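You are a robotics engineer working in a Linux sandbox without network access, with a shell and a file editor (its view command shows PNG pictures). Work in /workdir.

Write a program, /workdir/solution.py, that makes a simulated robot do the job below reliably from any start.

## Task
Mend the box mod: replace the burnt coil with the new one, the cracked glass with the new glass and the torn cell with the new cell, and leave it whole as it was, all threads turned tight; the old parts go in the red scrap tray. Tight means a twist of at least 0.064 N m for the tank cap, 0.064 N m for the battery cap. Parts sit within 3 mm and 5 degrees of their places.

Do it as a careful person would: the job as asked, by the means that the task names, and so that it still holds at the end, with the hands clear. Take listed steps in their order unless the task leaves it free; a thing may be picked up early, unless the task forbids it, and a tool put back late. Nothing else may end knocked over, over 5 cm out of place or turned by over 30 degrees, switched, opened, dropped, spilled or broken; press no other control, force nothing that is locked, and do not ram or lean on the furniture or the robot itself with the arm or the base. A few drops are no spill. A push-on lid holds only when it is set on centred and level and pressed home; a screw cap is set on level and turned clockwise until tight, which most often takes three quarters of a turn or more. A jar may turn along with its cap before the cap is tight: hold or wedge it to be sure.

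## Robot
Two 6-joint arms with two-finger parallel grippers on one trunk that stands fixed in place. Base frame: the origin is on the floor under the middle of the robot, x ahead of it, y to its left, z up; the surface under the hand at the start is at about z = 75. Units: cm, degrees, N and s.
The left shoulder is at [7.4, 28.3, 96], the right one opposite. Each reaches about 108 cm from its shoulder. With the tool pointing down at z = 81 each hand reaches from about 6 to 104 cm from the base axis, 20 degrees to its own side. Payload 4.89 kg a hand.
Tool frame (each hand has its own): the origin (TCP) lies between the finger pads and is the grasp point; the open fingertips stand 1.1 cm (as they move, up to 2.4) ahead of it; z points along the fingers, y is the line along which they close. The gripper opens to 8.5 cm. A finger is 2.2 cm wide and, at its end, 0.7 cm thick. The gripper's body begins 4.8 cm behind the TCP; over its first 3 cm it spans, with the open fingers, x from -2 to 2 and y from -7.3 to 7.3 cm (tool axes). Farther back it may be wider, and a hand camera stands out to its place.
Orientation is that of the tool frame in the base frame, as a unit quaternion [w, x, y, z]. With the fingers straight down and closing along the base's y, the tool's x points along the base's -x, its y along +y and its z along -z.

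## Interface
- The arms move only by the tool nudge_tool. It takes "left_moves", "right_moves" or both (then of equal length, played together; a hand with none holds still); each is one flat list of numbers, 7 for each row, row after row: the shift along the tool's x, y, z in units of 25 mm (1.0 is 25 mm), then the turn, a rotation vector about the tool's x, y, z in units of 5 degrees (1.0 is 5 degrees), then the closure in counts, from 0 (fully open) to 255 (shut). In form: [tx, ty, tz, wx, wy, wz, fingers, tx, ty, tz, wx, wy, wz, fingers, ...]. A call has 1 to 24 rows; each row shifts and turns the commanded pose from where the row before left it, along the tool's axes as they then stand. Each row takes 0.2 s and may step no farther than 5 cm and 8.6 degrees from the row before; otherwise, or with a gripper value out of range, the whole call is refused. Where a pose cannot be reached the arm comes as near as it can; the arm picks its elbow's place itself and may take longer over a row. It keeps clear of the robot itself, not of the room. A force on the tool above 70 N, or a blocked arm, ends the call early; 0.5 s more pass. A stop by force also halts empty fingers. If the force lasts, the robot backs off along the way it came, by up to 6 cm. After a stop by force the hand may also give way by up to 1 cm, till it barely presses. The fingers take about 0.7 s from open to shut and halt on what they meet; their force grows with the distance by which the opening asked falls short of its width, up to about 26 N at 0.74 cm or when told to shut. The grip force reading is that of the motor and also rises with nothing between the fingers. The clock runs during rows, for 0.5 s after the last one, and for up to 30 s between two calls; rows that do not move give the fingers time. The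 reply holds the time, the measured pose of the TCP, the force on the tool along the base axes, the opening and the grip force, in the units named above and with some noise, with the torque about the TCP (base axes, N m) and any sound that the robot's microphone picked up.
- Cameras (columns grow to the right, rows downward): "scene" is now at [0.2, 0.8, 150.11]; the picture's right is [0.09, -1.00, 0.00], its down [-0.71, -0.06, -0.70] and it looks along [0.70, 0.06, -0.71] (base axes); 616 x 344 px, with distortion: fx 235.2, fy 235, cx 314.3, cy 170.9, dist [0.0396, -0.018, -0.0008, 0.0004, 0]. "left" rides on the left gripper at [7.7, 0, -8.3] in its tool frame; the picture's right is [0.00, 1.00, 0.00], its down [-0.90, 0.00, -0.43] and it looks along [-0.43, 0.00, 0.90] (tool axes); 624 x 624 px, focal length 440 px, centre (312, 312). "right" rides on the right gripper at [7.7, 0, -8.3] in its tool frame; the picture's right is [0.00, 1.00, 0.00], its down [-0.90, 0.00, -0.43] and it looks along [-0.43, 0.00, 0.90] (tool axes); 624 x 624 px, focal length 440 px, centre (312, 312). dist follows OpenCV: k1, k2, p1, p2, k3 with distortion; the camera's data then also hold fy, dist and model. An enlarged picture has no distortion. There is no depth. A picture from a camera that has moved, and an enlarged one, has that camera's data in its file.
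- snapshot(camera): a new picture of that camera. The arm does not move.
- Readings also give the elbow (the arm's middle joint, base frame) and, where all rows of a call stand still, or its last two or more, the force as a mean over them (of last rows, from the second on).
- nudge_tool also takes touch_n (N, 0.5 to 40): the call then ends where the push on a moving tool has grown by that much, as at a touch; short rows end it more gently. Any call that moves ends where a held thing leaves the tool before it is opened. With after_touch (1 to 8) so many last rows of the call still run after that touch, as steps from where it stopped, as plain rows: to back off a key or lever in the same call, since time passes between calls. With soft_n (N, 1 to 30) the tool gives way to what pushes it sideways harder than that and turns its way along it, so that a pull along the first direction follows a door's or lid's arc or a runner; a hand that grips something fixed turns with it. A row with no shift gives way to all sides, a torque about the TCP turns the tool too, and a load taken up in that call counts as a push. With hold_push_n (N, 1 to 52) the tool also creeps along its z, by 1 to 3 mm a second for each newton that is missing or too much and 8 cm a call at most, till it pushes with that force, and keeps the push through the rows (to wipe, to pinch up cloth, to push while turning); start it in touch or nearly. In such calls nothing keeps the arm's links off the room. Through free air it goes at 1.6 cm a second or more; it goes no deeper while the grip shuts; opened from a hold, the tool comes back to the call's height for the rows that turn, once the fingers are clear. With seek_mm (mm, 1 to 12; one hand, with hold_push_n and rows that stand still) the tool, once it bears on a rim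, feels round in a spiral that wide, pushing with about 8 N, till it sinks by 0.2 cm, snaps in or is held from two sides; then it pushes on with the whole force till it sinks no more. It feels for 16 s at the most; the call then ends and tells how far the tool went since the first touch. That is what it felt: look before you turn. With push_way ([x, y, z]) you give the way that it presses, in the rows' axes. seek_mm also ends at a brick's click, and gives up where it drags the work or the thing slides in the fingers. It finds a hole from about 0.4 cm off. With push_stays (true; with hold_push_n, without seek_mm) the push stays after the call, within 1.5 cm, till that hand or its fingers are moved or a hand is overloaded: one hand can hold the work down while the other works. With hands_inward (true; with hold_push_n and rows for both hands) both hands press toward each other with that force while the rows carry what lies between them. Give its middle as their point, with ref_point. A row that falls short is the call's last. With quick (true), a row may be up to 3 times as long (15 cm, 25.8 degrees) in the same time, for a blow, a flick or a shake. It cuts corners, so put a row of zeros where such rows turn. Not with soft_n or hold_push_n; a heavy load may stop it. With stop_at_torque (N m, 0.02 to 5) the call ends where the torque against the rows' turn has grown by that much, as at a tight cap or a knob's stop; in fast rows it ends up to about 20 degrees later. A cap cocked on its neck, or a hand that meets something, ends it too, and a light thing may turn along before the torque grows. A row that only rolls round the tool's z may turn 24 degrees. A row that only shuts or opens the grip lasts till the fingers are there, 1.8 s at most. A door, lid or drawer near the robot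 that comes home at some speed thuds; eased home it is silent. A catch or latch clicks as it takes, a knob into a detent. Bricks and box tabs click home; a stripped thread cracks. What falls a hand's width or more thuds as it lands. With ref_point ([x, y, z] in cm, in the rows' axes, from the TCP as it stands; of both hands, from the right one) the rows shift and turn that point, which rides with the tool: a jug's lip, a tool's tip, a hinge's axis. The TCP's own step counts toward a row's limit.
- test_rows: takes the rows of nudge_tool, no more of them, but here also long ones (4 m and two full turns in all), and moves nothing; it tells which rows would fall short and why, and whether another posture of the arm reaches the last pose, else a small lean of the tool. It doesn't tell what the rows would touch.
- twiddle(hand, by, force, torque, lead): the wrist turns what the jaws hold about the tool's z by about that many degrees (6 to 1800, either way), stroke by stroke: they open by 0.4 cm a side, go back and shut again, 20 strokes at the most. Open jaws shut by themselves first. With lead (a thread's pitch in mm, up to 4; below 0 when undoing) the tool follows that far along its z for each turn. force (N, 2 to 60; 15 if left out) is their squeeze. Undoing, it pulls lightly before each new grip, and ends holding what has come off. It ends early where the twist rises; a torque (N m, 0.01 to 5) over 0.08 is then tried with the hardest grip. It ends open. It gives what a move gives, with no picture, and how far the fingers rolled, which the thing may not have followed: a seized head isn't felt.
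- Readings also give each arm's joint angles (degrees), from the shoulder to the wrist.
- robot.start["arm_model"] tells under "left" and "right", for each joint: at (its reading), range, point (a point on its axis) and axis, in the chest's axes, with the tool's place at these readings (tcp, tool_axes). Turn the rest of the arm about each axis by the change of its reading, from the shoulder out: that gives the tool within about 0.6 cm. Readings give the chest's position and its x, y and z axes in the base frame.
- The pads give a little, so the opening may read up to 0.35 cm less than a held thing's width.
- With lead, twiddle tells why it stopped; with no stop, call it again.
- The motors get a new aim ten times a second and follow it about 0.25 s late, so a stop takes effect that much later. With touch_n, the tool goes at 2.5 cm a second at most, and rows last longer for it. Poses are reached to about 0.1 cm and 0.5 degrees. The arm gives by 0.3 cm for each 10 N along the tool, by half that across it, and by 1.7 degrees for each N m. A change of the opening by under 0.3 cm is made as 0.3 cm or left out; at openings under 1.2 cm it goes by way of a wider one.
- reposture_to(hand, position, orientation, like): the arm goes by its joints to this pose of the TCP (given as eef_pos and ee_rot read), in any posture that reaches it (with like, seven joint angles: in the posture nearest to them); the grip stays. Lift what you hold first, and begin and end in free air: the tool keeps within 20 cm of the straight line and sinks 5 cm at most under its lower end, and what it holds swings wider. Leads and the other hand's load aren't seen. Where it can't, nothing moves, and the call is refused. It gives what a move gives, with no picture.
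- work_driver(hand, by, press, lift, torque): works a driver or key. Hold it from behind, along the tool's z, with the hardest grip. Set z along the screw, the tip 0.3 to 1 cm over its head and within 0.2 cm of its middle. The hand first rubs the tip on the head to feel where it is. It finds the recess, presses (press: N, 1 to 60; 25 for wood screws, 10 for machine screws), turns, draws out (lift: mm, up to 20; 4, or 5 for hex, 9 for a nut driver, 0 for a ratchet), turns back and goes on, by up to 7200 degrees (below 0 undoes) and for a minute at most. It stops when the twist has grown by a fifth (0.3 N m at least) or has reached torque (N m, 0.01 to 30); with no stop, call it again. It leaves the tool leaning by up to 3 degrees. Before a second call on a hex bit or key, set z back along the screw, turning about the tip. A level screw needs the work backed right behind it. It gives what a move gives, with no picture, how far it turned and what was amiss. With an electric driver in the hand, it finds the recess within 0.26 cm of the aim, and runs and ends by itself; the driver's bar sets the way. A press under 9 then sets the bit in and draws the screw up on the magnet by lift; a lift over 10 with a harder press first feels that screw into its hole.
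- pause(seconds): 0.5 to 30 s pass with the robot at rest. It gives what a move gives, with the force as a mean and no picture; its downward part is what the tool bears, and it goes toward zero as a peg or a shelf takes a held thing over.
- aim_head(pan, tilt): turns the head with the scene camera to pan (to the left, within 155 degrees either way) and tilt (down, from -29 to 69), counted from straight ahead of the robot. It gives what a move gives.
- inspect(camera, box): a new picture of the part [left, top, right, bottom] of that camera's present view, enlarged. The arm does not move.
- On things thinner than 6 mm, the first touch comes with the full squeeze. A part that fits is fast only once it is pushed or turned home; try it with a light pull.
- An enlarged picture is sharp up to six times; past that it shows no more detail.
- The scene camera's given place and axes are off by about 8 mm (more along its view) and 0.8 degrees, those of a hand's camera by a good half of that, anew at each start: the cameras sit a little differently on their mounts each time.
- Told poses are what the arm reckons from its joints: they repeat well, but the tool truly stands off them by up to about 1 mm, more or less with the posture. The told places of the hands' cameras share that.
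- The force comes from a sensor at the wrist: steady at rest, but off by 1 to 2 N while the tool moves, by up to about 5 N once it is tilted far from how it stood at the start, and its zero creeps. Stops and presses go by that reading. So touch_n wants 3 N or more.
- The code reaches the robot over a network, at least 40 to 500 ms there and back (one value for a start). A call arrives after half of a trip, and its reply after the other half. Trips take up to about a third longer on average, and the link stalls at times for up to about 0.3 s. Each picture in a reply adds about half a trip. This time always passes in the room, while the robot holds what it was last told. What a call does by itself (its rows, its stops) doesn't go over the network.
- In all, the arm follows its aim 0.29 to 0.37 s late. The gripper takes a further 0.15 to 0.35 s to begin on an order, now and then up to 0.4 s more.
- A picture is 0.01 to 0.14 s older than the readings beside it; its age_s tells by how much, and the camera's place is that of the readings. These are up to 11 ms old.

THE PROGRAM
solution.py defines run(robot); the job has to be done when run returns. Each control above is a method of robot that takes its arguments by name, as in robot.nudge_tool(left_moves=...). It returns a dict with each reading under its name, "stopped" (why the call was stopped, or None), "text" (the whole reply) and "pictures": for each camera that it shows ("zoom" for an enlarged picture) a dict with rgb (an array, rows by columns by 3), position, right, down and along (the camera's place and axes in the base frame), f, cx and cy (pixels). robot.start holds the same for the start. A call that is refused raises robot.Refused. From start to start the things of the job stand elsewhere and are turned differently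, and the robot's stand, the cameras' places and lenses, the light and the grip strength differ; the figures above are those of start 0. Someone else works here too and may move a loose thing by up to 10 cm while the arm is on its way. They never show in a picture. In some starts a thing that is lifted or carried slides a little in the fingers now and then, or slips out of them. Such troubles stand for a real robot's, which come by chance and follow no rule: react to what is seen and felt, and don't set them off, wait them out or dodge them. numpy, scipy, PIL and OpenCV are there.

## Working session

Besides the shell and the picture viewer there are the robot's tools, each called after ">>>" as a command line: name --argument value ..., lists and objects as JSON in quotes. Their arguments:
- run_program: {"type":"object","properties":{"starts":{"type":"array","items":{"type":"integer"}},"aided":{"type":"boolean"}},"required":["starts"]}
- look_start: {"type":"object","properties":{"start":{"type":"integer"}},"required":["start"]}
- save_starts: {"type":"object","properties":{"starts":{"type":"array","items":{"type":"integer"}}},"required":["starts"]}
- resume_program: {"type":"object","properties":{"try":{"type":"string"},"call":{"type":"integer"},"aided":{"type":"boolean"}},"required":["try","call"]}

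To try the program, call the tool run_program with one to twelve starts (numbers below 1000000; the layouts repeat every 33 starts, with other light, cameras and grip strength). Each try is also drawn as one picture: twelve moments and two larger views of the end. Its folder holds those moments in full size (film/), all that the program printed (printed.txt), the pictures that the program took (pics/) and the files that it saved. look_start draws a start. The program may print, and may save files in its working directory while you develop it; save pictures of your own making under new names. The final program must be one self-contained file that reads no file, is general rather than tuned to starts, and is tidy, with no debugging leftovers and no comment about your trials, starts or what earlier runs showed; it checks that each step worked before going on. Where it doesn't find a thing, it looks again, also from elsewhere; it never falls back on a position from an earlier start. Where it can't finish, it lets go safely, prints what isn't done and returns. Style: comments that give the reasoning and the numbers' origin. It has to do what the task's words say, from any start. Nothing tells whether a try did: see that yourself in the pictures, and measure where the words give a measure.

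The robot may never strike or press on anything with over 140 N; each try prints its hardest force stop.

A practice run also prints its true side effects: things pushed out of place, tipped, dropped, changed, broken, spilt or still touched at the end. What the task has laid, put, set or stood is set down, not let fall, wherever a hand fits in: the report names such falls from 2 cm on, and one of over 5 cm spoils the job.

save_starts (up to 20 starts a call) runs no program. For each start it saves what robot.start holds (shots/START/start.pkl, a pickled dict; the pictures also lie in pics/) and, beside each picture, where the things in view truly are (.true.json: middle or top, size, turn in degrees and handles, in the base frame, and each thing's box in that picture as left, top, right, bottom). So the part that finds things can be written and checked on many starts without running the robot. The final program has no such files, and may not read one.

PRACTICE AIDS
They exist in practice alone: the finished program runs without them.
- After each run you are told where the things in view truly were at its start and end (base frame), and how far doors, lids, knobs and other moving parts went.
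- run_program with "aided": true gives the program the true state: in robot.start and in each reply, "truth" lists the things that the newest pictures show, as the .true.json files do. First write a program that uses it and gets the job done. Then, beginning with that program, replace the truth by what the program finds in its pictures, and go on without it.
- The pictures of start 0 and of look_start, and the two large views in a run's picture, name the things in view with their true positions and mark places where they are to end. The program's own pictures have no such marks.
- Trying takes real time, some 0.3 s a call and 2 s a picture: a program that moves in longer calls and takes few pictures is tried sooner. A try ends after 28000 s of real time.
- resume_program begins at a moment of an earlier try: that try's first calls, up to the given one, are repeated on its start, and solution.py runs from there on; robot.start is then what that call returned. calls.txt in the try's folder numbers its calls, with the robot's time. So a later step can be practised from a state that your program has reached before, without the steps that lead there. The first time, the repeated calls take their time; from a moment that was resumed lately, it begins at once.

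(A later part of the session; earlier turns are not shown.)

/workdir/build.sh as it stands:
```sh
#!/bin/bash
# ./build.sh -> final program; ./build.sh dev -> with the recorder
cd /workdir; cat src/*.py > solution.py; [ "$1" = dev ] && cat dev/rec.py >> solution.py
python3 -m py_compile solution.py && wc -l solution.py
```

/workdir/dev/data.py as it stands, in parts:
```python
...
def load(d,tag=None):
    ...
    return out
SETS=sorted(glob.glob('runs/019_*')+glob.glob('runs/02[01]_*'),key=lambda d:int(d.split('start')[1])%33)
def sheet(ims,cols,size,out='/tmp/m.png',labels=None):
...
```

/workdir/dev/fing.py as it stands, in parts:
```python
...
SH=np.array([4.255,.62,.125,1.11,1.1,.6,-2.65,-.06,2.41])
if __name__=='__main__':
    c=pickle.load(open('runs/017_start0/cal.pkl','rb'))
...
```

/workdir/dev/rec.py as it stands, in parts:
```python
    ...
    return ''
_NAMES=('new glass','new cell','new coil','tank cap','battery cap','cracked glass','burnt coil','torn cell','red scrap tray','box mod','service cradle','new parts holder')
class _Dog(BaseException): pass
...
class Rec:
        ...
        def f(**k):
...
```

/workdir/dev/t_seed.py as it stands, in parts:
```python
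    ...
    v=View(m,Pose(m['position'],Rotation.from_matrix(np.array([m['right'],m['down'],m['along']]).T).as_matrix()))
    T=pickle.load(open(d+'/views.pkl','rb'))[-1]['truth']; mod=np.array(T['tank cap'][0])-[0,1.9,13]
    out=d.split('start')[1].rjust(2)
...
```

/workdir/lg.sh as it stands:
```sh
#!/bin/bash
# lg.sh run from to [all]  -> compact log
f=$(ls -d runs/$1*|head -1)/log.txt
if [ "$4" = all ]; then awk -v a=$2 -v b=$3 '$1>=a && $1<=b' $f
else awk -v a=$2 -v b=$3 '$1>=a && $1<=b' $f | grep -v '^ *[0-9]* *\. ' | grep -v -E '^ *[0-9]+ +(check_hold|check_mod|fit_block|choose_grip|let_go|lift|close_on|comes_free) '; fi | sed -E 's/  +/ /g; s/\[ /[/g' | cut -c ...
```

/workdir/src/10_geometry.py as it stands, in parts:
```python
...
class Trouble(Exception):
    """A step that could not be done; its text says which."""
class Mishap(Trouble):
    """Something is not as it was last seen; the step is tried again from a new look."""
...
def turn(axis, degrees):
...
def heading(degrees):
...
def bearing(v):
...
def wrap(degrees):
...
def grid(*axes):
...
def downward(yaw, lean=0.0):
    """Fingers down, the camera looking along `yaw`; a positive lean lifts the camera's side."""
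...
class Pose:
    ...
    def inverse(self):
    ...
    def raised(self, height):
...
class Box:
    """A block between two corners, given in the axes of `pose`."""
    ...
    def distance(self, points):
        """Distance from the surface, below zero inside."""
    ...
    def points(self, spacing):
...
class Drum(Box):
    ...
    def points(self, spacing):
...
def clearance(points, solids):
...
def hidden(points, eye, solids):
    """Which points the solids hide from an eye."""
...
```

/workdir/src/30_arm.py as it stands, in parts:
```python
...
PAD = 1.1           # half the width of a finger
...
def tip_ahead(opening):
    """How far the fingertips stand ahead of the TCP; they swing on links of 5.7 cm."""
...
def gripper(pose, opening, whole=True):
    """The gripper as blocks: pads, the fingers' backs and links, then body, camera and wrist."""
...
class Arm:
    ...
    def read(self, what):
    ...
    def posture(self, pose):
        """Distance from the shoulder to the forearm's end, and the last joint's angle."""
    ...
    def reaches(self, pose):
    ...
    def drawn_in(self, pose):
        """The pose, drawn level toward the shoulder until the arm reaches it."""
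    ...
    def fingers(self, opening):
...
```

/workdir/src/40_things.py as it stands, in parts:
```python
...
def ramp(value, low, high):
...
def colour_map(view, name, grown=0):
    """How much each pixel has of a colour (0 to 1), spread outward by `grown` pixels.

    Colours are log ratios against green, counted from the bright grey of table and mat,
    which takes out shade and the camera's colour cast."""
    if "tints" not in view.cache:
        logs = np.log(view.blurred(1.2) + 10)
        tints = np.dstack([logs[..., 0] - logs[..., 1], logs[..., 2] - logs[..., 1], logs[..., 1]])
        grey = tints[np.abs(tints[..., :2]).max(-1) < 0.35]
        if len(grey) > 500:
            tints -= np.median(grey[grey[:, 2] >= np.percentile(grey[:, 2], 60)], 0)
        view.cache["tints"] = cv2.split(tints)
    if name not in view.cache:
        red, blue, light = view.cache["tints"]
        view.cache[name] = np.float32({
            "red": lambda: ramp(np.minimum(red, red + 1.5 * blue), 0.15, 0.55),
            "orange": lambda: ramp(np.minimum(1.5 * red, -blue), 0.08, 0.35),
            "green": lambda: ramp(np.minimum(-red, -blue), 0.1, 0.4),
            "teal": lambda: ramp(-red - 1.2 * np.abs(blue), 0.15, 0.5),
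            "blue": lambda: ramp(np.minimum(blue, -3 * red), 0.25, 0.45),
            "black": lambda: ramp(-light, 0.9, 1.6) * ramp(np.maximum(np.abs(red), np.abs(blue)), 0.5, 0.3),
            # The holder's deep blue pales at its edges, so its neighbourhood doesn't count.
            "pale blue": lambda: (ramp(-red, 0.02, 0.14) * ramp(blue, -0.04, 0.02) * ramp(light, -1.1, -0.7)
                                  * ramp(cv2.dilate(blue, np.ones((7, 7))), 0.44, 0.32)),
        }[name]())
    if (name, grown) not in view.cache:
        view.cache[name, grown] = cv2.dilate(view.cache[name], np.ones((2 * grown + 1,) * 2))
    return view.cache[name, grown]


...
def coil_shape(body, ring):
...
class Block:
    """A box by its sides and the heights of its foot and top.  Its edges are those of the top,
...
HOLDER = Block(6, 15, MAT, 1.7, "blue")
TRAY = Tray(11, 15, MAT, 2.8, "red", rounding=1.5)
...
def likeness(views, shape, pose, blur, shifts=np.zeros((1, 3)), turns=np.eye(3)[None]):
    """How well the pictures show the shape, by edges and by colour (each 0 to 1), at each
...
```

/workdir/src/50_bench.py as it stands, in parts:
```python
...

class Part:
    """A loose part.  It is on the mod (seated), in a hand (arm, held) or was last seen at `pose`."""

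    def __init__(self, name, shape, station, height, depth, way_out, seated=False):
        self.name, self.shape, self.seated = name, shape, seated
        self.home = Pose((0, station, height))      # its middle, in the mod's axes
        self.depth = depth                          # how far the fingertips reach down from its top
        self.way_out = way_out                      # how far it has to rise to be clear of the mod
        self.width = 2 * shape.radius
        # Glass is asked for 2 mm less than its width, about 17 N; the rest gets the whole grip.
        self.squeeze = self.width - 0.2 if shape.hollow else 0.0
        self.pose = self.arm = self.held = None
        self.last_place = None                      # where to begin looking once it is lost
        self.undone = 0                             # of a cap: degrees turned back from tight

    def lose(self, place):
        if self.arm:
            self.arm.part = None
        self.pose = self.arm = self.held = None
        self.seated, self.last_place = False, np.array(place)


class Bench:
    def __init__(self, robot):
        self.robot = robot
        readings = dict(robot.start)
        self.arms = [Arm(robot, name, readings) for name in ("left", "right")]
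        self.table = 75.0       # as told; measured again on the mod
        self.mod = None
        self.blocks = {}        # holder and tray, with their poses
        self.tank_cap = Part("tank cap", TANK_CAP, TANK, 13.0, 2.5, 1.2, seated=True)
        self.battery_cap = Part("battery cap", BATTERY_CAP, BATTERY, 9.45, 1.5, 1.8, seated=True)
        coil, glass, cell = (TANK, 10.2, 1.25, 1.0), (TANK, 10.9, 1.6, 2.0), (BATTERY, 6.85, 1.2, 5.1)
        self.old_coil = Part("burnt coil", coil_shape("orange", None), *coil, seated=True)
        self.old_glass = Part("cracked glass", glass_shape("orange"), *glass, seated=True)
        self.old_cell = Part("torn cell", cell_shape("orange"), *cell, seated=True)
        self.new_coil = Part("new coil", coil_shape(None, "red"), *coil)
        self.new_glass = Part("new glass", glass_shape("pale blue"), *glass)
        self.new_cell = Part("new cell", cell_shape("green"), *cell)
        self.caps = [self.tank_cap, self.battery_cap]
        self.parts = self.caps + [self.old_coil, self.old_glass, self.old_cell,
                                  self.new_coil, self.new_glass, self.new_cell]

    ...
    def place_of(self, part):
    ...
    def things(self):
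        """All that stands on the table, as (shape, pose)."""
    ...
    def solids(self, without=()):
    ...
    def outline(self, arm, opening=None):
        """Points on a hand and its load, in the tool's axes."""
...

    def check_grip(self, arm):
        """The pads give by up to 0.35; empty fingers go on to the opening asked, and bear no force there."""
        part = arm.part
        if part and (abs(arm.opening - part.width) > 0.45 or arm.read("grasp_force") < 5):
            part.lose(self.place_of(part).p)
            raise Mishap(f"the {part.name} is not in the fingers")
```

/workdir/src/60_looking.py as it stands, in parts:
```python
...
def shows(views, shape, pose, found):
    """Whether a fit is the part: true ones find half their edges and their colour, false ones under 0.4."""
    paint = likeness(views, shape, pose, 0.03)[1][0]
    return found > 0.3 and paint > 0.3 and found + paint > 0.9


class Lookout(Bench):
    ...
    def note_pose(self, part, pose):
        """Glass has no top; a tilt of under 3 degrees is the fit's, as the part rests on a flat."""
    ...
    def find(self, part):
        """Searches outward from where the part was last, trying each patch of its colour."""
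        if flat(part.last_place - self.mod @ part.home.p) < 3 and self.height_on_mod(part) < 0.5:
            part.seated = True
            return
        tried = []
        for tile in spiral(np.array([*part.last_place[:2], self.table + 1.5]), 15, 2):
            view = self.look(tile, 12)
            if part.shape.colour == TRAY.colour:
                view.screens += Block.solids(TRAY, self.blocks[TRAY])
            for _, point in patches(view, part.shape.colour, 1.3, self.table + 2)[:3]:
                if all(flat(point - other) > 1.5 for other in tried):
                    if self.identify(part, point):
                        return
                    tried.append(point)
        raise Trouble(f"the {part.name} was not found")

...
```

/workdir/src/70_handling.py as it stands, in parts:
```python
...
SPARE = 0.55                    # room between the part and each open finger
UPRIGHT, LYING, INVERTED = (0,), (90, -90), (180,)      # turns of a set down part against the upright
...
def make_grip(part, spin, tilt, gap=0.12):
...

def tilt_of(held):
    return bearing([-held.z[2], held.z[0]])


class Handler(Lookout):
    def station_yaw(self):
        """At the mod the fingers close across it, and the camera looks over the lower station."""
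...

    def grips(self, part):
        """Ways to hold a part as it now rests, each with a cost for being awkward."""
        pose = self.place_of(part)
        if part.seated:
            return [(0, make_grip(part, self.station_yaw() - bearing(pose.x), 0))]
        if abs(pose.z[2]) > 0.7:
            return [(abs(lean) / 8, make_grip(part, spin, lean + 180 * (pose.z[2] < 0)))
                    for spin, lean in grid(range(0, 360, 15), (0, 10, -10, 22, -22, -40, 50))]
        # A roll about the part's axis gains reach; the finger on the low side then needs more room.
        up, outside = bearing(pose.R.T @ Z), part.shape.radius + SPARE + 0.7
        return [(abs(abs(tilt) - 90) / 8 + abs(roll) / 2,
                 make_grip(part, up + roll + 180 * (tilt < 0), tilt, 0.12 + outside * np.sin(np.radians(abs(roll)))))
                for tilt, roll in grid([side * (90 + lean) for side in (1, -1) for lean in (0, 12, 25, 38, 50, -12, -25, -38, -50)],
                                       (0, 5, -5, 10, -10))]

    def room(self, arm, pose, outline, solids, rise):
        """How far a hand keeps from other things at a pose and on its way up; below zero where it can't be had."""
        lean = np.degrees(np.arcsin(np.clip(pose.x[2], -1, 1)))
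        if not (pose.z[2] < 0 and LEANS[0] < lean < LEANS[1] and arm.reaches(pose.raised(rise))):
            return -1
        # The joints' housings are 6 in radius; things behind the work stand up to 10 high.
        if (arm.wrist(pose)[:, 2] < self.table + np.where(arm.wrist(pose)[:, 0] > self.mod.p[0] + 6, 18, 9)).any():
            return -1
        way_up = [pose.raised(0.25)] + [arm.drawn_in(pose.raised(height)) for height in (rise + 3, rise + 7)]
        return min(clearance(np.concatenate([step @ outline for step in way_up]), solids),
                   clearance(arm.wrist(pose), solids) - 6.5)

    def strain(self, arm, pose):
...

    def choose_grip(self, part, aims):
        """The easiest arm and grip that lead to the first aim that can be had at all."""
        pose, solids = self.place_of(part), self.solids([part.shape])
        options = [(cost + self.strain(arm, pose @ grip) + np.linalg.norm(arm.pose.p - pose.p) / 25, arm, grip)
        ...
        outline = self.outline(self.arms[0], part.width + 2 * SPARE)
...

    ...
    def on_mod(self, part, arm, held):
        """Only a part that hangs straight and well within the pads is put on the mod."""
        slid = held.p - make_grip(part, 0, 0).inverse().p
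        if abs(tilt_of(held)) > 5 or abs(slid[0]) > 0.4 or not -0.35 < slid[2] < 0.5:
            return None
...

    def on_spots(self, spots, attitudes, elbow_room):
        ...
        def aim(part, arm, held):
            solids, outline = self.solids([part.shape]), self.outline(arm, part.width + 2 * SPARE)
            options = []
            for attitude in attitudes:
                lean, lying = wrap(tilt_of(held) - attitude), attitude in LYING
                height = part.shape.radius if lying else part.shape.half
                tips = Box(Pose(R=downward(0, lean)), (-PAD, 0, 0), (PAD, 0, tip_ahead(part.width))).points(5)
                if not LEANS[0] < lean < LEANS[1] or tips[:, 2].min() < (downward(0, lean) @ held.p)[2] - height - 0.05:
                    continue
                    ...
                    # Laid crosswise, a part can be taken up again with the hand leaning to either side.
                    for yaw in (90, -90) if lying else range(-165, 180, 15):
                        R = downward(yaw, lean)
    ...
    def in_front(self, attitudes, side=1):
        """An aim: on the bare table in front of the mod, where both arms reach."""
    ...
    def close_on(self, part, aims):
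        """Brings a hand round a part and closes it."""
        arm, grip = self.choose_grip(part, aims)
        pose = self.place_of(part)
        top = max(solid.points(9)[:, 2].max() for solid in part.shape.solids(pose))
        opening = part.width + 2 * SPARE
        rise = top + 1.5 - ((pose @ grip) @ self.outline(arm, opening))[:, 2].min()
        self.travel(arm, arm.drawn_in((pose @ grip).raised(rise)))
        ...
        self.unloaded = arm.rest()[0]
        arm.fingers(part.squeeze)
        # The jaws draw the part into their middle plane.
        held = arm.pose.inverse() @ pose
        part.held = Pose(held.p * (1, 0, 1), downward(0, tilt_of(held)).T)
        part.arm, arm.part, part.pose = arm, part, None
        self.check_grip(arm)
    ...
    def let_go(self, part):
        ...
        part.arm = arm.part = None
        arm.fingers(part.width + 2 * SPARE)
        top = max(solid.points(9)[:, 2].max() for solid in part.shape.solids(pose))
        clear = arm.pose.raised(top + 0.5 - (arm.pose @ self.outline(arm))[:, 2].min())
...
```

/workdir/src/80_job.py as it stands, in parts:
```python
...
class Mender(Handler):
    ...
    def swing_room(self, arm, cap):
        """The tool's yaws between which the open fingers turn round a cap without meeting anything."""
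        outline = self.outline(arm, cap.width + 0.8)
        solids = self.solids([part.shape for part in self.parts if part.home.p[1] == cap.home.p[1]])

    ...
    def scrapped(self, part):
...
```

```bash
cd /workdir; export OMP_NUM_THREADS=1 OPENBLAS_NUM_THREADS=1; cat > dev/plan.py <<'EOF'
import glob,pickle,time,sys,os
exec(''.join(open(f).read() for f in sorted(glob.glob('src/*.py'))))
np.set_printoptions(precision=1,suppress=True,linewidth=200)
SETS=sorted(glob.glob('runs/019_*')+glob.glob('runs/02[01]_*'),key=lambda d:int(d.split('start')[1])%33)
FITS={n:pickle.load(open(f'dev/{n}.pkl','rb')) for n in('new coil','new glass','new cell')}
class Fake:
    Refused=RuntimeError
    start={f'{h}_{k}':v for h,s in(('left',1),('right',-1)) for k,v in dict(eef_pos=[44,50*s,103],ee_rot=[0,0,1,0],grip_width=8.5).items()}
def bench(k):
    d=SETS[k]; T=pickle.load(open(d+'/views.pkl','rb'))[-1]['truth']; m=Mender(Fake())
    P=lambda n:Pose((*T[n][0][:2],75),turn(Z,T[n][1]+90))
    m.mod=P('box mod'); m.blocks={TRAY:P('red scrap tray'),HOLDER:P('new parts holder')}
    for p in(m.new_coil,m.new_glass,m.new_cell): m.note_pose(p,Pose(*FITS[p.name][d]))
    return m
def hold(m,part,aims):
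    arm,grip=m.choose_grip(part,aims); held=grip.inverse()
    pose=m.place_of(part)@grip
    return arm,Pose(held.p*(1,0,1),downward(0,tilt_of(held)).T),'%s%d'%(arm.name[0],round(tilt_of(held)))
def put(m,part,arm,held,aims):
    part.pose=None; part.seated=False
    pose=next(p for p in(a(part,arm,held) for a in aims) if p); m.note_pose(part,pose@held)
def do(m,kind,part):
    out=[]
    try:
        for _ in range(7):
            if kind=='aside':
                aims=[m.in_front(UPRIGHT,-1),m.in_front(LYING+INVERTED,-1)]
                a,h,s=hold(m,part,aims); out.append(s); put(m,part,a,h,aims); return out,True
            if kind=='scrap':
                aims=[m.in_tray,m.in_front(UPRIGHT+INVERTED+LYING,-1)]
                a,h,s=hold(m,part,aims); out.append(s); put(m,part,a,h,aims)
                if m.scrapped(part): return out,True
            if kind=='fit':
                aims=[m.in_front(UPRIGHT+INVERTED if part.shape.hollow else UPRIGHT),m.in_front(LYING)]
                a,h,s=hold(m,part,[m.on_mod]+aims); out.append(s)
                if m.on_mod(part,a,h): part.pose=None; part.seated=True; return out,True
                put(m,part,a,h,aims)
        return out+['LOOP'],False
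    except Trouble as e:
        p=part.pose; part.pose=None; part.seated=kind=='fit'
        return out+['FAIL %s'%(p and (p.p,p.z),)],False
def job(m):
    return [('aside',m.tank_cap),('scrap',m.old_glass),('scrap',m.old_coil),('fit',m.new_coil),('fit',m.new_glass),('fit',m.tank_cap),('aside',m.battery_cap),('scrap',m.old_cell),('fit',m.new_cell),('fit',m.battery_cap)]
if __name__=='__main__':
    for k in map(int,sys.argv[1:]):
        m=bench(k); t=time.time()
        print(k,m.mod.p[:2],' | '.join(' '.join(do(m,*s)[0]) for s in job(m)),'%.0fs'%(time.time()-t),flush=True)
EOF
python3 dev/plan.py 0 1 2 3 4 5 6 7 8 9 > /tmp/a.txt & python3 dev/plan.py 10 11 12 13 14 15 16 17 18 19 > /tmp/b.txt; wait; cat /tmp/a.txt /tmp/b.txt
```

```text
0 [74.8  2.8] r0 | r0 | r0 | l52 l0 | l0 | r0 | r0 | r0 | l0 | r0 14s
1 [79.8  2.8] l0 | r0 | r0 | l52 l0 | l140 l0 | r0 | r0 | r0 | l0 | r0 15s
2 [84.8  2.8] l0 | l0 r0 | l0 r0 | l52 l0 | l0 | l0 | l0 | r0 | l0 | r0 17s
3 [79.8  2.8] l0 | r0 | r0 | l52 l0 | l0 | r0 | r0 | r0 | l52 l0 | r0 15s
4 [79.8 -2.2] r0 | r0 | r0 | l-90 r52 l0 | l-128 l0 | r0 | r0 | r0 | l0 | r0 19s
5 [79.8 -7.2] r0 | r0 | r0 | l52 l0 | l-128 l0 | r0 | r0 | r0 | l0 | r0 15s
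6 [ 79.8 -12.2] r0 | r0 | r0 | l-90 r52 r0 | r0 | r0 | r0 | r0 | r0 | r0 15s
7 [79.8  7.8] l0 | r0 | r0 | l-40 l0 | l0 | l0 | l0 | r0 | l52 l0 | r0 17s
8 [84.8  7.8] l0 | l0 r0 | l0 r0 | l-102 l52 l0 | l0 | l0 | l0 | l0 r0 | l0 | l0 26s
9 [ 84.8 -12.2] r0 | r0 | r0 | l78 l52 r0 | l0 r0 | r0 | r0 | r0 | l-10 r0 | r0 17s
10 [84.8 -7.2] r0 | r0 | r0 | l-40 r0 | l-10 r0 | r0 | r0 | r0 | l0 r0 | r0 20s
11 [ 84.8 -12.2] r0 | r0 | r0 | l52 r0 | l-10 r0 | r0 | r0 | r0 | l52 r0 | r0 16s
12 [84.8  7.8] l0 | l0 r0 | l0 r0 | l52 l0 | l0 | l0 | l0 | l0 r0 | l0 | l0 22s
13 [79.8 -2.2] r0 | r0 | r0 | l52 l0 | l0 | r0 | r0 | r0 | l0 | r0 13s
14 [ 84.8 -12.2] r0 | r0 | r0 | l52 r0 | r140 r0 | r0 | r0 | r0 | r0 | r0 13s
15 [79.8 -7.2] r0 | r0 | r0 | l52 l0 | l0 | r0 | r0 | r0 | l0 | r0 13s
16 [ 89.8 -12.2] r0 | r0 | r0 | FAIL (array([92. , -1.6, 76. ]), array([-1. ,  0.3,  0. ])) | l0 r0 | r0 | r0 | r0 | l0 r0 | r0 16s
17 [84.8 -2.2] r0 | r0 | r0 | l-90 r52 l0 | l52 l0 | r0 | r0 | r0 | l0 r0 | r0 20s
18 [ 89.8 -12.2] r0 | r0 | r0 | l52 r0 | r0 | r0 | r0 | r0 | l0 r0 | r0 16s
19 [79.8  2.8] l0 | r0 | r0 | l52 l0 | l0 | r0 | r0 | r0 | l0 | r0 13s
```

```bash
cd /workdir; export OMP_NUM_THREADS=1 OPENBLAS_NUM_THREADS=1; cat > /tmp/t.py <<'EOF'
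exec(open('dev/plan.py').read().split("if __name__")[0])
m=bench(16)
for s in job(m)[:3]: do(m,*s)
part=m.new_coil; pose=part.pose; solids=m.solids([part.shape]); outline=m.outline(m.arms[0],part.width+2*SPARE)
print(pose.p,pose.z,m.blocks[HOLDER].p)
for cost,grip in m.grips(part):
    for arm in m.arms:
        g=pose@grip
        if arm.reaches(g):
            pts=g.raised(.25)@outline
            near=min((min(s.distance(pts).min() for s in sh.solids(p)),getattr(sh,'half',None) or (sh.x,sh.y)) for sh,p in m.things() if sh is not part.shape)
            print(arm.name,round(tilt_of(grip.inverse())),g.z,'%.1f %.0f'%arm.posture(g),'%.1f'%arm.posture(g.raised(2))[0],'room %.2f'%m.room(arm,g,outline,solids,2),near)
EOF
python3 /tmp/t.py; python3 dev/vv.py 3 440 025_start16:7r,8r,9r,10r,11r,12r
```

```text
[92.  -1.6 76. ] [-1.   0.3  0. ] [92.2  8.1 75. ]
right 90 [ 0.   0.2 -1. ] 81.3 30 81.4 room -1.00 (np.float64(-0.8776656196432384), (1.5, 3.4))
left 78 [ 0.2 -0.1 -1. ] 80.3 -4 80.4 room -0.27 (np.float64(-0.27183070438829016), (3.0, 7.5))
right 78 [ 0.2 -0.1 -1. ] 80.1 33 80.2 room -0.27 (np.float64(-0.27183070438829016), (3.0, 7.5))
left 78 [ 0.2 -0.1 -1. ] 79.9 -4 80.0 room -0.33 (np.float64(-0.33423232619979326), (3.0, 7.5))
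left 78 [ 0.2  0.  -1. ] 80.8 -4 81.0 room -0.35 (np.float64(-0.3529251140868359), (1.5, 3.4))
right 78 [ 0.2  0.  -1. ] 78.6 33 78.8 room -0.35 (np.float64(-0.3529251140868359), (1.5, 3.4))
left 78 [ 0.2 -0.2 -1. ] 79.4 -3 79.6 room -0.40 (np.float64(-0.4013751644691268), (3.0, 7.5))
right 78 [ 0.2  0.1 -1. ] 77.2 33 77.3 room -0.91 (np.float64(-0.910866350263567), (1.5, 3.4))
left 65 [ 0.4 -0.1 -0.9] 75.4 -4 75.4 room -0.28 (np.float64(-0.2759694351264006), (3.0, 7.5))
right 65 [ 0.4 -0.1 -0.9] 76.3 33 76.4 room -0.28 (np.float64(-0.2759694351264006), (3.0, 7.5))
left 65 [ 0.4 -0.2 -0.9] 74.9 -5 74.9 room -0.30 (np.float64(-0.3041449418788005), (3.0, 7.5))
right 65 [ 0.4 -0.2 -0.9] 77.7 33 77.7 room -0.30 (np.float64(-0.3041449418788005), (3.0, 7.5))
left 65 [ 0.4 -0.  -0.9] 75.9 -3 75.9 room -0.18 (np.float64(-0.18253259517345688), (1.5, 3.4))
right 65 [ 0.4 -0.  -0.9] 75.0 34 75.0 room -0.18 (np.float64(-0.18253259517345688), (1.5, 3.4))
left 65 [ 0.4 -0.3 -0.9] 74.5 -6 74.5 room -0.37 (np.float64(-0.37163169223027803), (3.0, 7.5))
right 65 [ 0.4 -0.3 -0.9] 79.1 33 79.2 room -0.37 (np.float64(-0.37163169223027803), (3.0, 7.5))
left 65 [ 0.4  0.  -0.9] 76.4 -3 76.4 room -0.33 (np.float64(-0.33479726595332693), (1.5, 3.4))
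right 65 [ 0.4  0.  -0.9] 73.7 34 73.8 room -0.33 (np.float64(-0.33479726595332693), (1.5, 3.4))
left 52 [ 0.6 -0.2 -0.8] 71.7 -4 71.6 room -0.26 (np.float64(-0.2557469041459166), (3.0, 7.5))
right 52 [ 0.6 -0.2 -0.8] 73.7 32 73.6 room -0.26 (np.float64(-0.2557469041459166), (3.0, 7.5))
left 52 [ 0.6 -0.2 -0.8] 71.3 -6 71.2 room -0.31 (np.float64(-0.3105652087891826), (3.0, 7.5))
right 52 [ 0.6 -0.2 -0.8] 74.8 30 74.8 room -0.31 (np.float64(-0.3105652087891826), (3.0, 7.5))
left 52 [ 0.6 -0.1 -0.8] 72.2 -2 72.0 room -0.12 (np.float64(-0.12211618146849612), (3.0, 7.5))
right 52 [ 0.6 -0.1 -0.8] 72.6 33 72.5 room -0.12 (np.float64(-0.12211618146849612), (3.0, 7.5))
left 52 [ 0.6 -0.3 -0.8] 70.9 -8 70.8 room -0.38 (np.float64(-0.3779785726562295), (3.0, 7.5))
right 52 [ 0.6 -0.3 -0.8] 76.0 29 76.0 room -0.38 (np.float64(-0.3779785726562295), (3.0, 7.5))
left 52 [ 0.6 -0.  -0.8] 72.7 0 72.6 room -0.07 (np.float64(-0.07178158918851008), (3.0, 7.5))
right 52 [ 0.6 -0.  -0.8] 71.5 35 71.4 room -0.07 (np.float64(-0.07178158918851008), (3.0, 7.5))
left 40 [ 0.7 -0.2 -0.6] 69.8 -3 69.6 room -1.00 (np.float64(-0.2862947837610619), (3.0, 7.5))
right 40 [ 0.7 -0.2 -0.6] 72.6 28 72.4 room -1.00 (np.float64(-0.2862947837610619), (3.0, 7.5))
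left 40 [ 0.7 -0.3 -0.6] 69.5 -6 69.2 room -1.00 (np.float64(-0.3486413653837104), (3.0, 7.5))
right 40 [ 0.7 -0.3 -0.6] 73.5 26 73.3 room -1.00 (np.float64(-0.3486413653837104), (3.0, 7.5))
left 40 [ 0.8 -0.1 -0.6] 70.2 -0 69.9 room -1.00 (np.float64(-0.1987519088043621), (3.0, 7.5))
right 40 [ 0.8 -0.1 -0.6] 71.8 31 71.5 room -1.00 (np.float64(-0.1987519088043621), (3.0, 7.5))
left 40 [ 0.7 -0.3 -0.6] 69.2 -9 68.9 room -1.00 (np.float64(-0.4156195019756097), (3.0, 7.5))
right 40 [ 0.7 -0.3 -0.6] 74.5 24 74.3 room -1.00 (np.float64(-0.4156195019756097), (3.0, 7.5))
left 40 [ 0.8 -0.1 -0.6] 70.7 3 70.4 room -1.00 (np.float64(0.014830808865013978), (3.0, 7.5))
right 40 [ 0.8 -0.1 -0.6] 70.9 33 70.6 room -1.00 (np.float64(0.014830808865013978), (3.0, 7.5))
right -90 [ 0.   0.2 -1. ] 81.3 -150 81.4 room -1.00 (np.float64(-0.8776656196432384), (1.5, 3.4))
right -78 [ 0.2 -0.1 -1. ] 80.1 -147 80.2 room -0.27 (np.float64(-0.27183070438829016), (3.0, 7.5))
right -78 [ 0.2  0.  -1. ] 78.6 -147 78.8 room -0.35 (np.float64(-0.3529251140868359), (1.5, 3.4))
right -78 [ 0.2  0.1 -1. ] 77.2 -147 77.3 room -0.91 (np.float64(-0.910866350263567), (1.5, 3.4))
right -65 [ 0.4 -0.1 -0.9] 76.3 -147 76.4 room -0.28 (np.float64(-0.2759694351264006), (3.0, 7.5))
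right -65 [ 0.4 -0.2 -0.9] 77.7 -147 77.7 room -0.30 (np.float64(-0.3041449418788005), (3.0, 7.5))
right -65 [ 0.4 -0.  -0.9] 75.0 -146 75.0 room -0.18 (np.float64(-0.18253259517346043), (1.5, 3.4))
right -65 [ 0.4 -0.3 -0.9] 79.1 -147 79.2 room -0.37 (np.float64(-0.37163169223027803), (3.0, 7.5))
right -65 [ 0.4  0.  -0.9] 73.7 -146 73.8 room -0.33 (np.float64(-0.33479726595332693), (1.5, 3.4))
right -52 [ 0.6 -0.2 -0.8] 73.7 -148 73.6 room -0.26 (np.float64(-0.2557469041459166), (3.0, 7.5))
right -52 [ 0.6 -0.2 -0.8] 74.8 -150 74.8 room -0.31 (np.float64(-0.3105652087891826), (3.0, 7.5))
right -52 [ 0.6 -0.1 -0.8] 72.6 -147 72.5 room -0.12 (np.float64(-0.12211618146849612), (3.0, 7.5))
right -52 [ 0.6 -0.3 -0.8] 76.0 -151 76.0 room -0.38 (np.float64(-0.3779785726562295), (3.0, 7.5))
right -52 [ 0.6 -0.  -0.8] 71.5 -145 71.4 room -0.07 (np.float64(-0.07178158918851096), (3.0, 7.5))
right -40 [ 0.7 -0.2 -0.6] 72.6 -152 72.4 room -0.29 (np.float64(-0.2862947837610619), (3.0, 7.5))
right -40 [ 0.7 -0.3 -0.6] 73.5 -154 73.3 room -0.35 (np.float64(-0.3486413653837104), (3.0, 7.5))
right -40 [ 0.8 -0.1 -0.6] 71.8 -149 71.5 room -0.20 (np.float64(-0.198751908804363), (3.0, 7.5))
right -40 [ 0.7 -0.3 -0.6] 74.5 -156 74.3 room -0.42 (np.float64(-0.4156195019756097), (3.0, 7.5))
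right -40 [ 0.8 -0.1 -0.6] 70.9 -147 70.6 room 0.01 (np.float64(0.014830808865013978), (3.0, 7.5))
```

View /tmp/m.png

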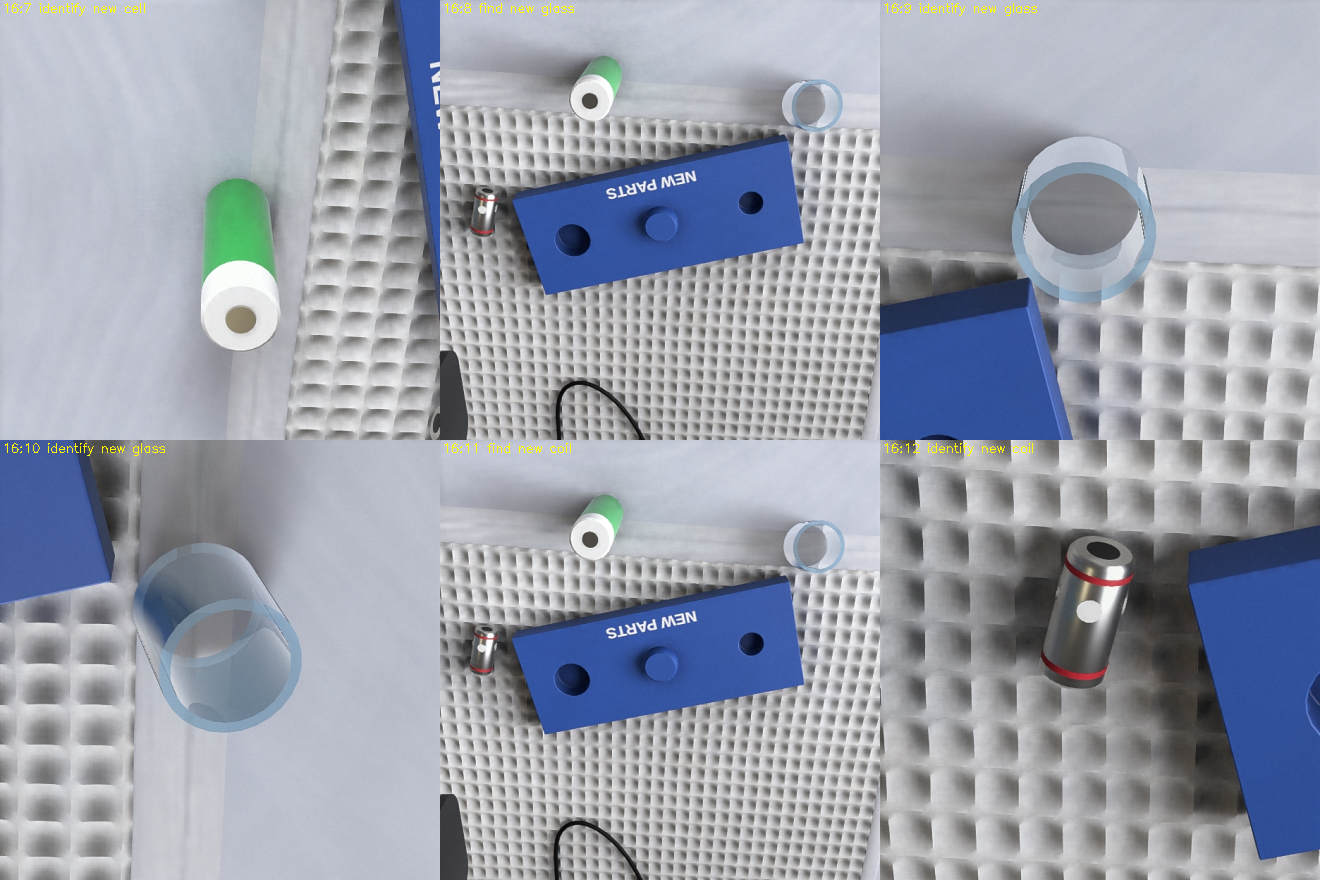

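```bash
cd /workdir; export OMP_NUM_THREADS=1 OPENBLAS_NUM_THREADS=1; cat > dev/ed.py <<'EOF'
def sub(path, old, new):
    path='/workdir/src/'+[f for f in __import__('os').listdir('/workdir/src') if f.startswith(path)][0] if path[0].isdigit() else path
    s=open(path).read(); assert s.count(old)==1, (path, s.count(old), old); open(path,'w').write(s.replace(old,new))
def between(path, a, b, new):
    path='/workdir/src/'+[f for f in __import__('os').listdir('/workdir/src') if f.startswith(path)][0]
    s=open(path).read(); i=s.index(a); j=s.index(b,i+1) if b else len(s); open(path,'w').write(s[:i]+new+s[j:])
EOF
python3 - <<'EOF'
exec(open('dev/ed.py').read())
# colours
sub('40','''            "orange": lambda: ramp(np.minimum(1.5 * red, -blue), 0.08, 0.35),
''','''            "orange": lambda: ramp(np.minimum(1.5 * red, -blue), 0.08, 0.35) * ramp(light + red, -1.0, -0.6),
            "dark": lambda: ramp(-light - np.maximum(0, np.maximum(red, blue)), 0.6, 1.2),
''')
sub('50','coil_shape("orange", None)','coil_shape("dark", None)')
sub('60','''    """Whether a fit is the part: true ones find half their edges and their colour, false ones under 0.4."""
    paint = likeness(views, shape, pose, 0.03)[1][0]
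    return found > 0.3 and paint > 0.3 and found + paint > 0.9
''','''    """Whether a fit is the part: it has to find nearly half of its edges, and some of its colour."""
    return found > 0.45 and likeness(views, shape, pose, 0.03)[1][0] > 0.15
''')
sub('60','''        tried = []
        for tile in''','''        tried = [other.pose.p for other in self.parts if other.pose]
        for tile in''')
# spans and the squeeze
sub('50','''        # Glass is asked for 2 mm less than its width, about 17 N; the rest gets the whole grip.
        self.squeeze = self.width - 0.2 if shape.hollow else 0.0
''','')
sub('50','''    def lose(self, place):''','''    def span(self, held):
        """Its size between the jaws."""
        return 2 * self.shape.half if endwise(held) else self.width

    def lose(self, place):''')
sub('50','''class Part:''','''def endwise(held):
    """Whether the jaws close on a part's two ends."""
    return abs(held.z[1]) > 0.7


class Part:''')
between('50','    def check_grip(',None,'''    def check_grip(self, arm):
        """Empty fingers go on to the opening asked, and bear no force there.  A light hold is made firmer."""
        part = arm.part
        if part and arm.read("grasp_force") < 10 and arm.asked > part.span(part.held) - 0.5:
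            arm.fingers(arm.asked - 0.35)
        if part and (arm.opening < 0.6 or arm.read("grasp_force") < 5):
            part.lose(self.place_of(part).p)
            raise Mishap(f"the {part.name} is not in the fingers")
''')
sub('70','''def tilt_of(held):''','''def make_end_grip(part, spin, lean, side):
    """For a part that lies against a wall: the jaws take it by its ends, the pads' corner 0.15 over the table."""
    R = turn(Z, spin + lean) @ np.array([-Y * side, Z * side, -X]).T
    past_axis = (part.shape.radius - 0.15 - PAD * abs(np.sin(np.radians(lean)))) / np.cos(np.radians(lean))
    return Pose((past_axis - tip_ahead(2 * part.shape.half)) * R[:, 2], R)


def tilt_of(held):''')
between('70','    def grips(','    def room(','''    def grips(self, part, cramped):
        """Ways to hold a part as it now rests, each with a cost for being awkward; more where it is cramped."""
        pose = self.place_of(part)
        if part.seated:
            return [(0, make_grip(part, self.station_yaw() - bearing(pose.x), 0))]
        if abs(pose.z[2]) > 0.7:
            leans = (0, 10, -10, 22, -22, -40, 50) + cramped * (-75, 75)
            return [(abs(lean) / 8, make_grip(part, spin, lean + 180 * (pose.z[2] < 0)))
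                    for spin, lean in grid(range(0, 360, 15), leans)]
        # A roll about the part's axis gains reach; the finger on the low side then needs more room.
        up, outside = bearing(pose.R.T @ Z), part.shape.radius + SPARE + 0.7
        tilts = [side * (90 + lean) for side in (1, -1) for lean in (0, 12, 25, 38, 50, -12, -25, -38, -50)]
        shifts = np.array([0] + cramped * [1, -1]) * (part.shape.half - 0.7)
        found = [(abs(abs(tilt) - 90) / 8 + abs(roll) / 2 + 2 * abs(shift),
                  make_grip(part, up + roll + 180 * (tilt < 0), tilt,
                            0.12 + outside * np.sin(np.radians(abs(roll)))).raised(shift))
                 for tilt, roll, shift in grid(tilts, (0, 5, -5, 10, -10), shifts)]
        for lean, side, shift in grid((0, 10, -10, 20, -20), (1, -1), (0, 0.6, -0.6)) if cramped else ():
            found.append((abs(lean) / 8 + 2 * abs(shift), make_end_grip(part, up, lean, side) @ Pose(shift * X)))
        return found

''')
between('70','    def choose_grip(','    # Aims:','''    def open_grips(self, part, cramped):
        """The arms, grips and openings for which there is room, the easiest first."""
        pose, solids = self.place_of(part), self.solids([part.shape])
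        rise = part.way_out + 0.4 if part.seated else 2.0
        options, outlines = [], {}
        for (cost, grip), arm in itertools.product(self.grips(part, cramped), self.arms):
            opening = part.span(grip.inverse()) + 2 * (0.3 if cramped else SPARE)
            if opening not in outlines:
                outlines[opening] = self.outline(arm, opening)
            room = self.room(arm, pose @ grip, outlines[opening], solids, rise)
            if room > (0.05 if cramped else 0.12):
                eye = arm.drawn_in((pose @ grip).raised(4)) @ arm.mount.p
                cost += 12 * max(0, 1 - room) + 8 * (not part.seated and hidden(pose.p[None], eye, solids)[0])
                cost += self.strain(arm, pose @ grip) + np.linalg.norm(arm.pose.p - pose.p) / 25
                options.append((cost, arm, grip, opening))
        return [option[1:] for option in sorted(options, key=lambda option: option[0])]

    def choose_grip(self, part, aims):
        """The easiest arm, grip and opening that lead to the first aim that can be had at all."""
        for cramped in (False, True):
            options = self.open_grips(part, cramped)
            for aim in aims:
                hopeless = set()
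                for arm, grip, opening in options:
                    held = grip.inverse()
                    kind = arm.name, *np.round([*held.z, held.p[0]], 1)
                    if kind not in hopeless and aim(part, arm, held):
                        return arm, grip, opening
                    hopeless.add(kind)
        raise Trouble(f"no hand can get at the {part.name}")

''')
sub('70','''        if abs(tilt_of(held)) > 5 or''','''        if endwise(held) or abs(tilt_of(held)) > 5 or''')
sub('70','''            solids, outline = self.solids([part.shape]), self.outline(arm, part.width + 2 * SPARE)
            options = []
            for attitude in attitudes:
                lean, lying = wrap(tilt_of(held) - attitude), attitude in LYING
                height = part.shape.radius if lying else part.shape.half
                tips = Box(Pose(R=downward(0, lean)), (-PAD, 0, 0), (PAD, 0, tip_ahead(part.width))).points(5)
''','''            solids, outline = self.solids([part.shape]), self.outline(arm, part.span(held) + 2 * SPARE)
            options = []
            for attitude in set(attitudes) & set(LYING) if endwise(held) else attitudes:
                lean, lying = 0 if endwise(held) else wrap(tilt_of(held) - attitude), attitude in LYING
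                height = part.shape.radius if lying else part.shape.half
                tips = Box(Pose(R=downward(0, lean)), (-PAD, 0, 0), (PAD, 0, tip_ahead(part.span(held)))).points(5)
''')
sub('70','''                    for yaw in (90, -90) if lying else range(-165, 180, 15):''','''                    for yaw in (0,) if endwise(held) else (90, -90) if lying else range(-165, 180, 15):''')
sub('70','''        arm, grip = self.choose_grip(part, aims)
        pose = self.place_of(part)
        top = max(solid.points(9)[:, 2].max() for solid in part.shape.solids(pose))
        opening = part.width + 2 * SPARE
''','''        arm, grip, opening = self.choose_grip(part, aims)
        pose = self.place_of(part)
        top = max(solid.points(9)[:, 2].max() for solid in part.shape.solids(pose))
''')
sub('70','''        arm.fingers(part.squeeze)
        # The jaws draw the part into their middle plane.
        held = arm.pose.inverse() @ pose
        part.held = Pose(held.p * (1, 0, 1), downward(0, tilt_of(held)).T)
''','''        # The jaws draw the part into their middle plane.  Glass is spared their whole force.
        held = arm.pose.inverse() @ pose
        part.held = Pose(held.p * (1, 0, 1), grip.R.T if endwise(held) else downward(0, tilt_of(held)).T)
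        arm.fingers(part.span(held) - 0.25 if part.shape.hollow else 0)
''')
sub('70','''        arm.fingers(part.width + 2 * SPARE)
        top''','''        arm.fingers(part.span(part.held) + 2 * SPARE)
        top''')
sub('80','''        outline = self.outline(arm, cap.width + 0.8)
''','''        outline = np.concatenate([block.points(0.75) for block in gripper(Pose(), cap.width + 0.8)])
''')
sub('dev/plan.py','''    arm,grip=m.choose_grip(part,aims); held=grip.inverse()
    pose=m.place_of(part)@grip
    return arm,Pose(held.p*(1,0,1),downward(0,tilt_of(held)).T),'%s%d'%(arm.name[0],round(tilt_of(held)))''','''    arm,grip,w=m.choose_grip(part,aims); held=grip.inverse()
    c='*'*int(w<part.span(held)+1)
    if endwise(held): return arm,held,arm.name[0]+'E'
    return arm,Pose(held.p*(1,0,1),downward(0,tilt_of(held)).T),'%s%d%s'%(arm.name[0],round(tilt_of(held)),c)''')
EOF
cat > dev/t_rand.py <<'EOF'
exec(open('dev/plan.py').read().split("if __name__")[0])
rng=np.random.default_rng(int(sys.argv[1])); n=int(sys.argv[2]); bad=0; from collections import Counter; C=Counter()
for i in range(n):
    k=rng.integers(20); m=bench(k); kind,part=[('fit',m.new_coil),('fit',m.new_glass),('fit',m.new_cell),('fit',m.tank_cap),('fit',m.battery_cap),('scrap',m.old_coil),('scrap',m.old_glass),('scrap',m.old_cell)][rng.choice(8,p=[.2,.2,.2,.08,.08,.08,.08,.08])]
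    if part in(m.new_coil,m.old_coil,m.new_glass,m.old_glass,m.tank_cap): m.tank_cap.seated=m.old_glass.seated=m.old_coil.seated=False
    else: m.battery_cap.seated=m.old_cell.seated=False
    base=part.pose.p if part.pose else m.mod.p+(-6,-6,0); part.seated=False; part.pose=None; solids=m.solids()+Block.solids(TRAY,m.blocks[TRAY])
    while 1:
        p=base+heading(rng.uniform(0,360))*10*np.sqrt(rng.uniform()); lying=rng.uniform()<.6
        z=75+.3*(p[0]>m.mod.p[0]-5.3)+(part.shape.radius if lying else part.shape.half)
        pose=Pose((p[0],p[1],z),turn(Z,rng.uniform(0,360))@turn(Y,90*lying))
        c=clearance(np.concatenate([s.points(.4) for s in part.shape.solids(pose)]),solids)
        if c>.05: break
    part.pose=pose; t=time.time(); out,ok=do(m,kind,part); C['end' if any('E' in o for o in out) else 'cramped' if any('*' in o for o in out) else 'ok' if ok else 'fail']+=1
    if not ok or time.time()-t>12: print(k,part.name,'rel',pose.p-m.mod.p,'gap %.1f'%c,' '.join(out),'%.0fs'%(time.time()-t),flush=True)
print(C)
EOF
python3 dev/plan.py 16; timeout 500 python3 dev/t_rand.py 1 90 > /tmp/a.txt & timeout 500 python3 dev/t_rand.py 2 90 > /tmp/b.txt; wait; cat /tmp/a.txt /tmp/b.txt
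```

```text
16 [ 89.8 -12.2] r0 | r0 | r0 | l52* r0 | l0 r0 | r0 | r0 | r0 | l0 r0 | r0 16s
4 tank cap rel [-0.4 -7.9  2.2] gap 0.1 FAIL (array([ 79.4, -10.1,  77.2]), array([0., 0., 1.])) 3s
Counter({'ok': 87, 'cramped': 1, 'fail': 1, 'end': 1})
Counter({'ok': 87, 'end': 2, 'cramped': 1})
```

```bash
cd /workdir
./build.sh dev
```

```text
1663 solution.py
```

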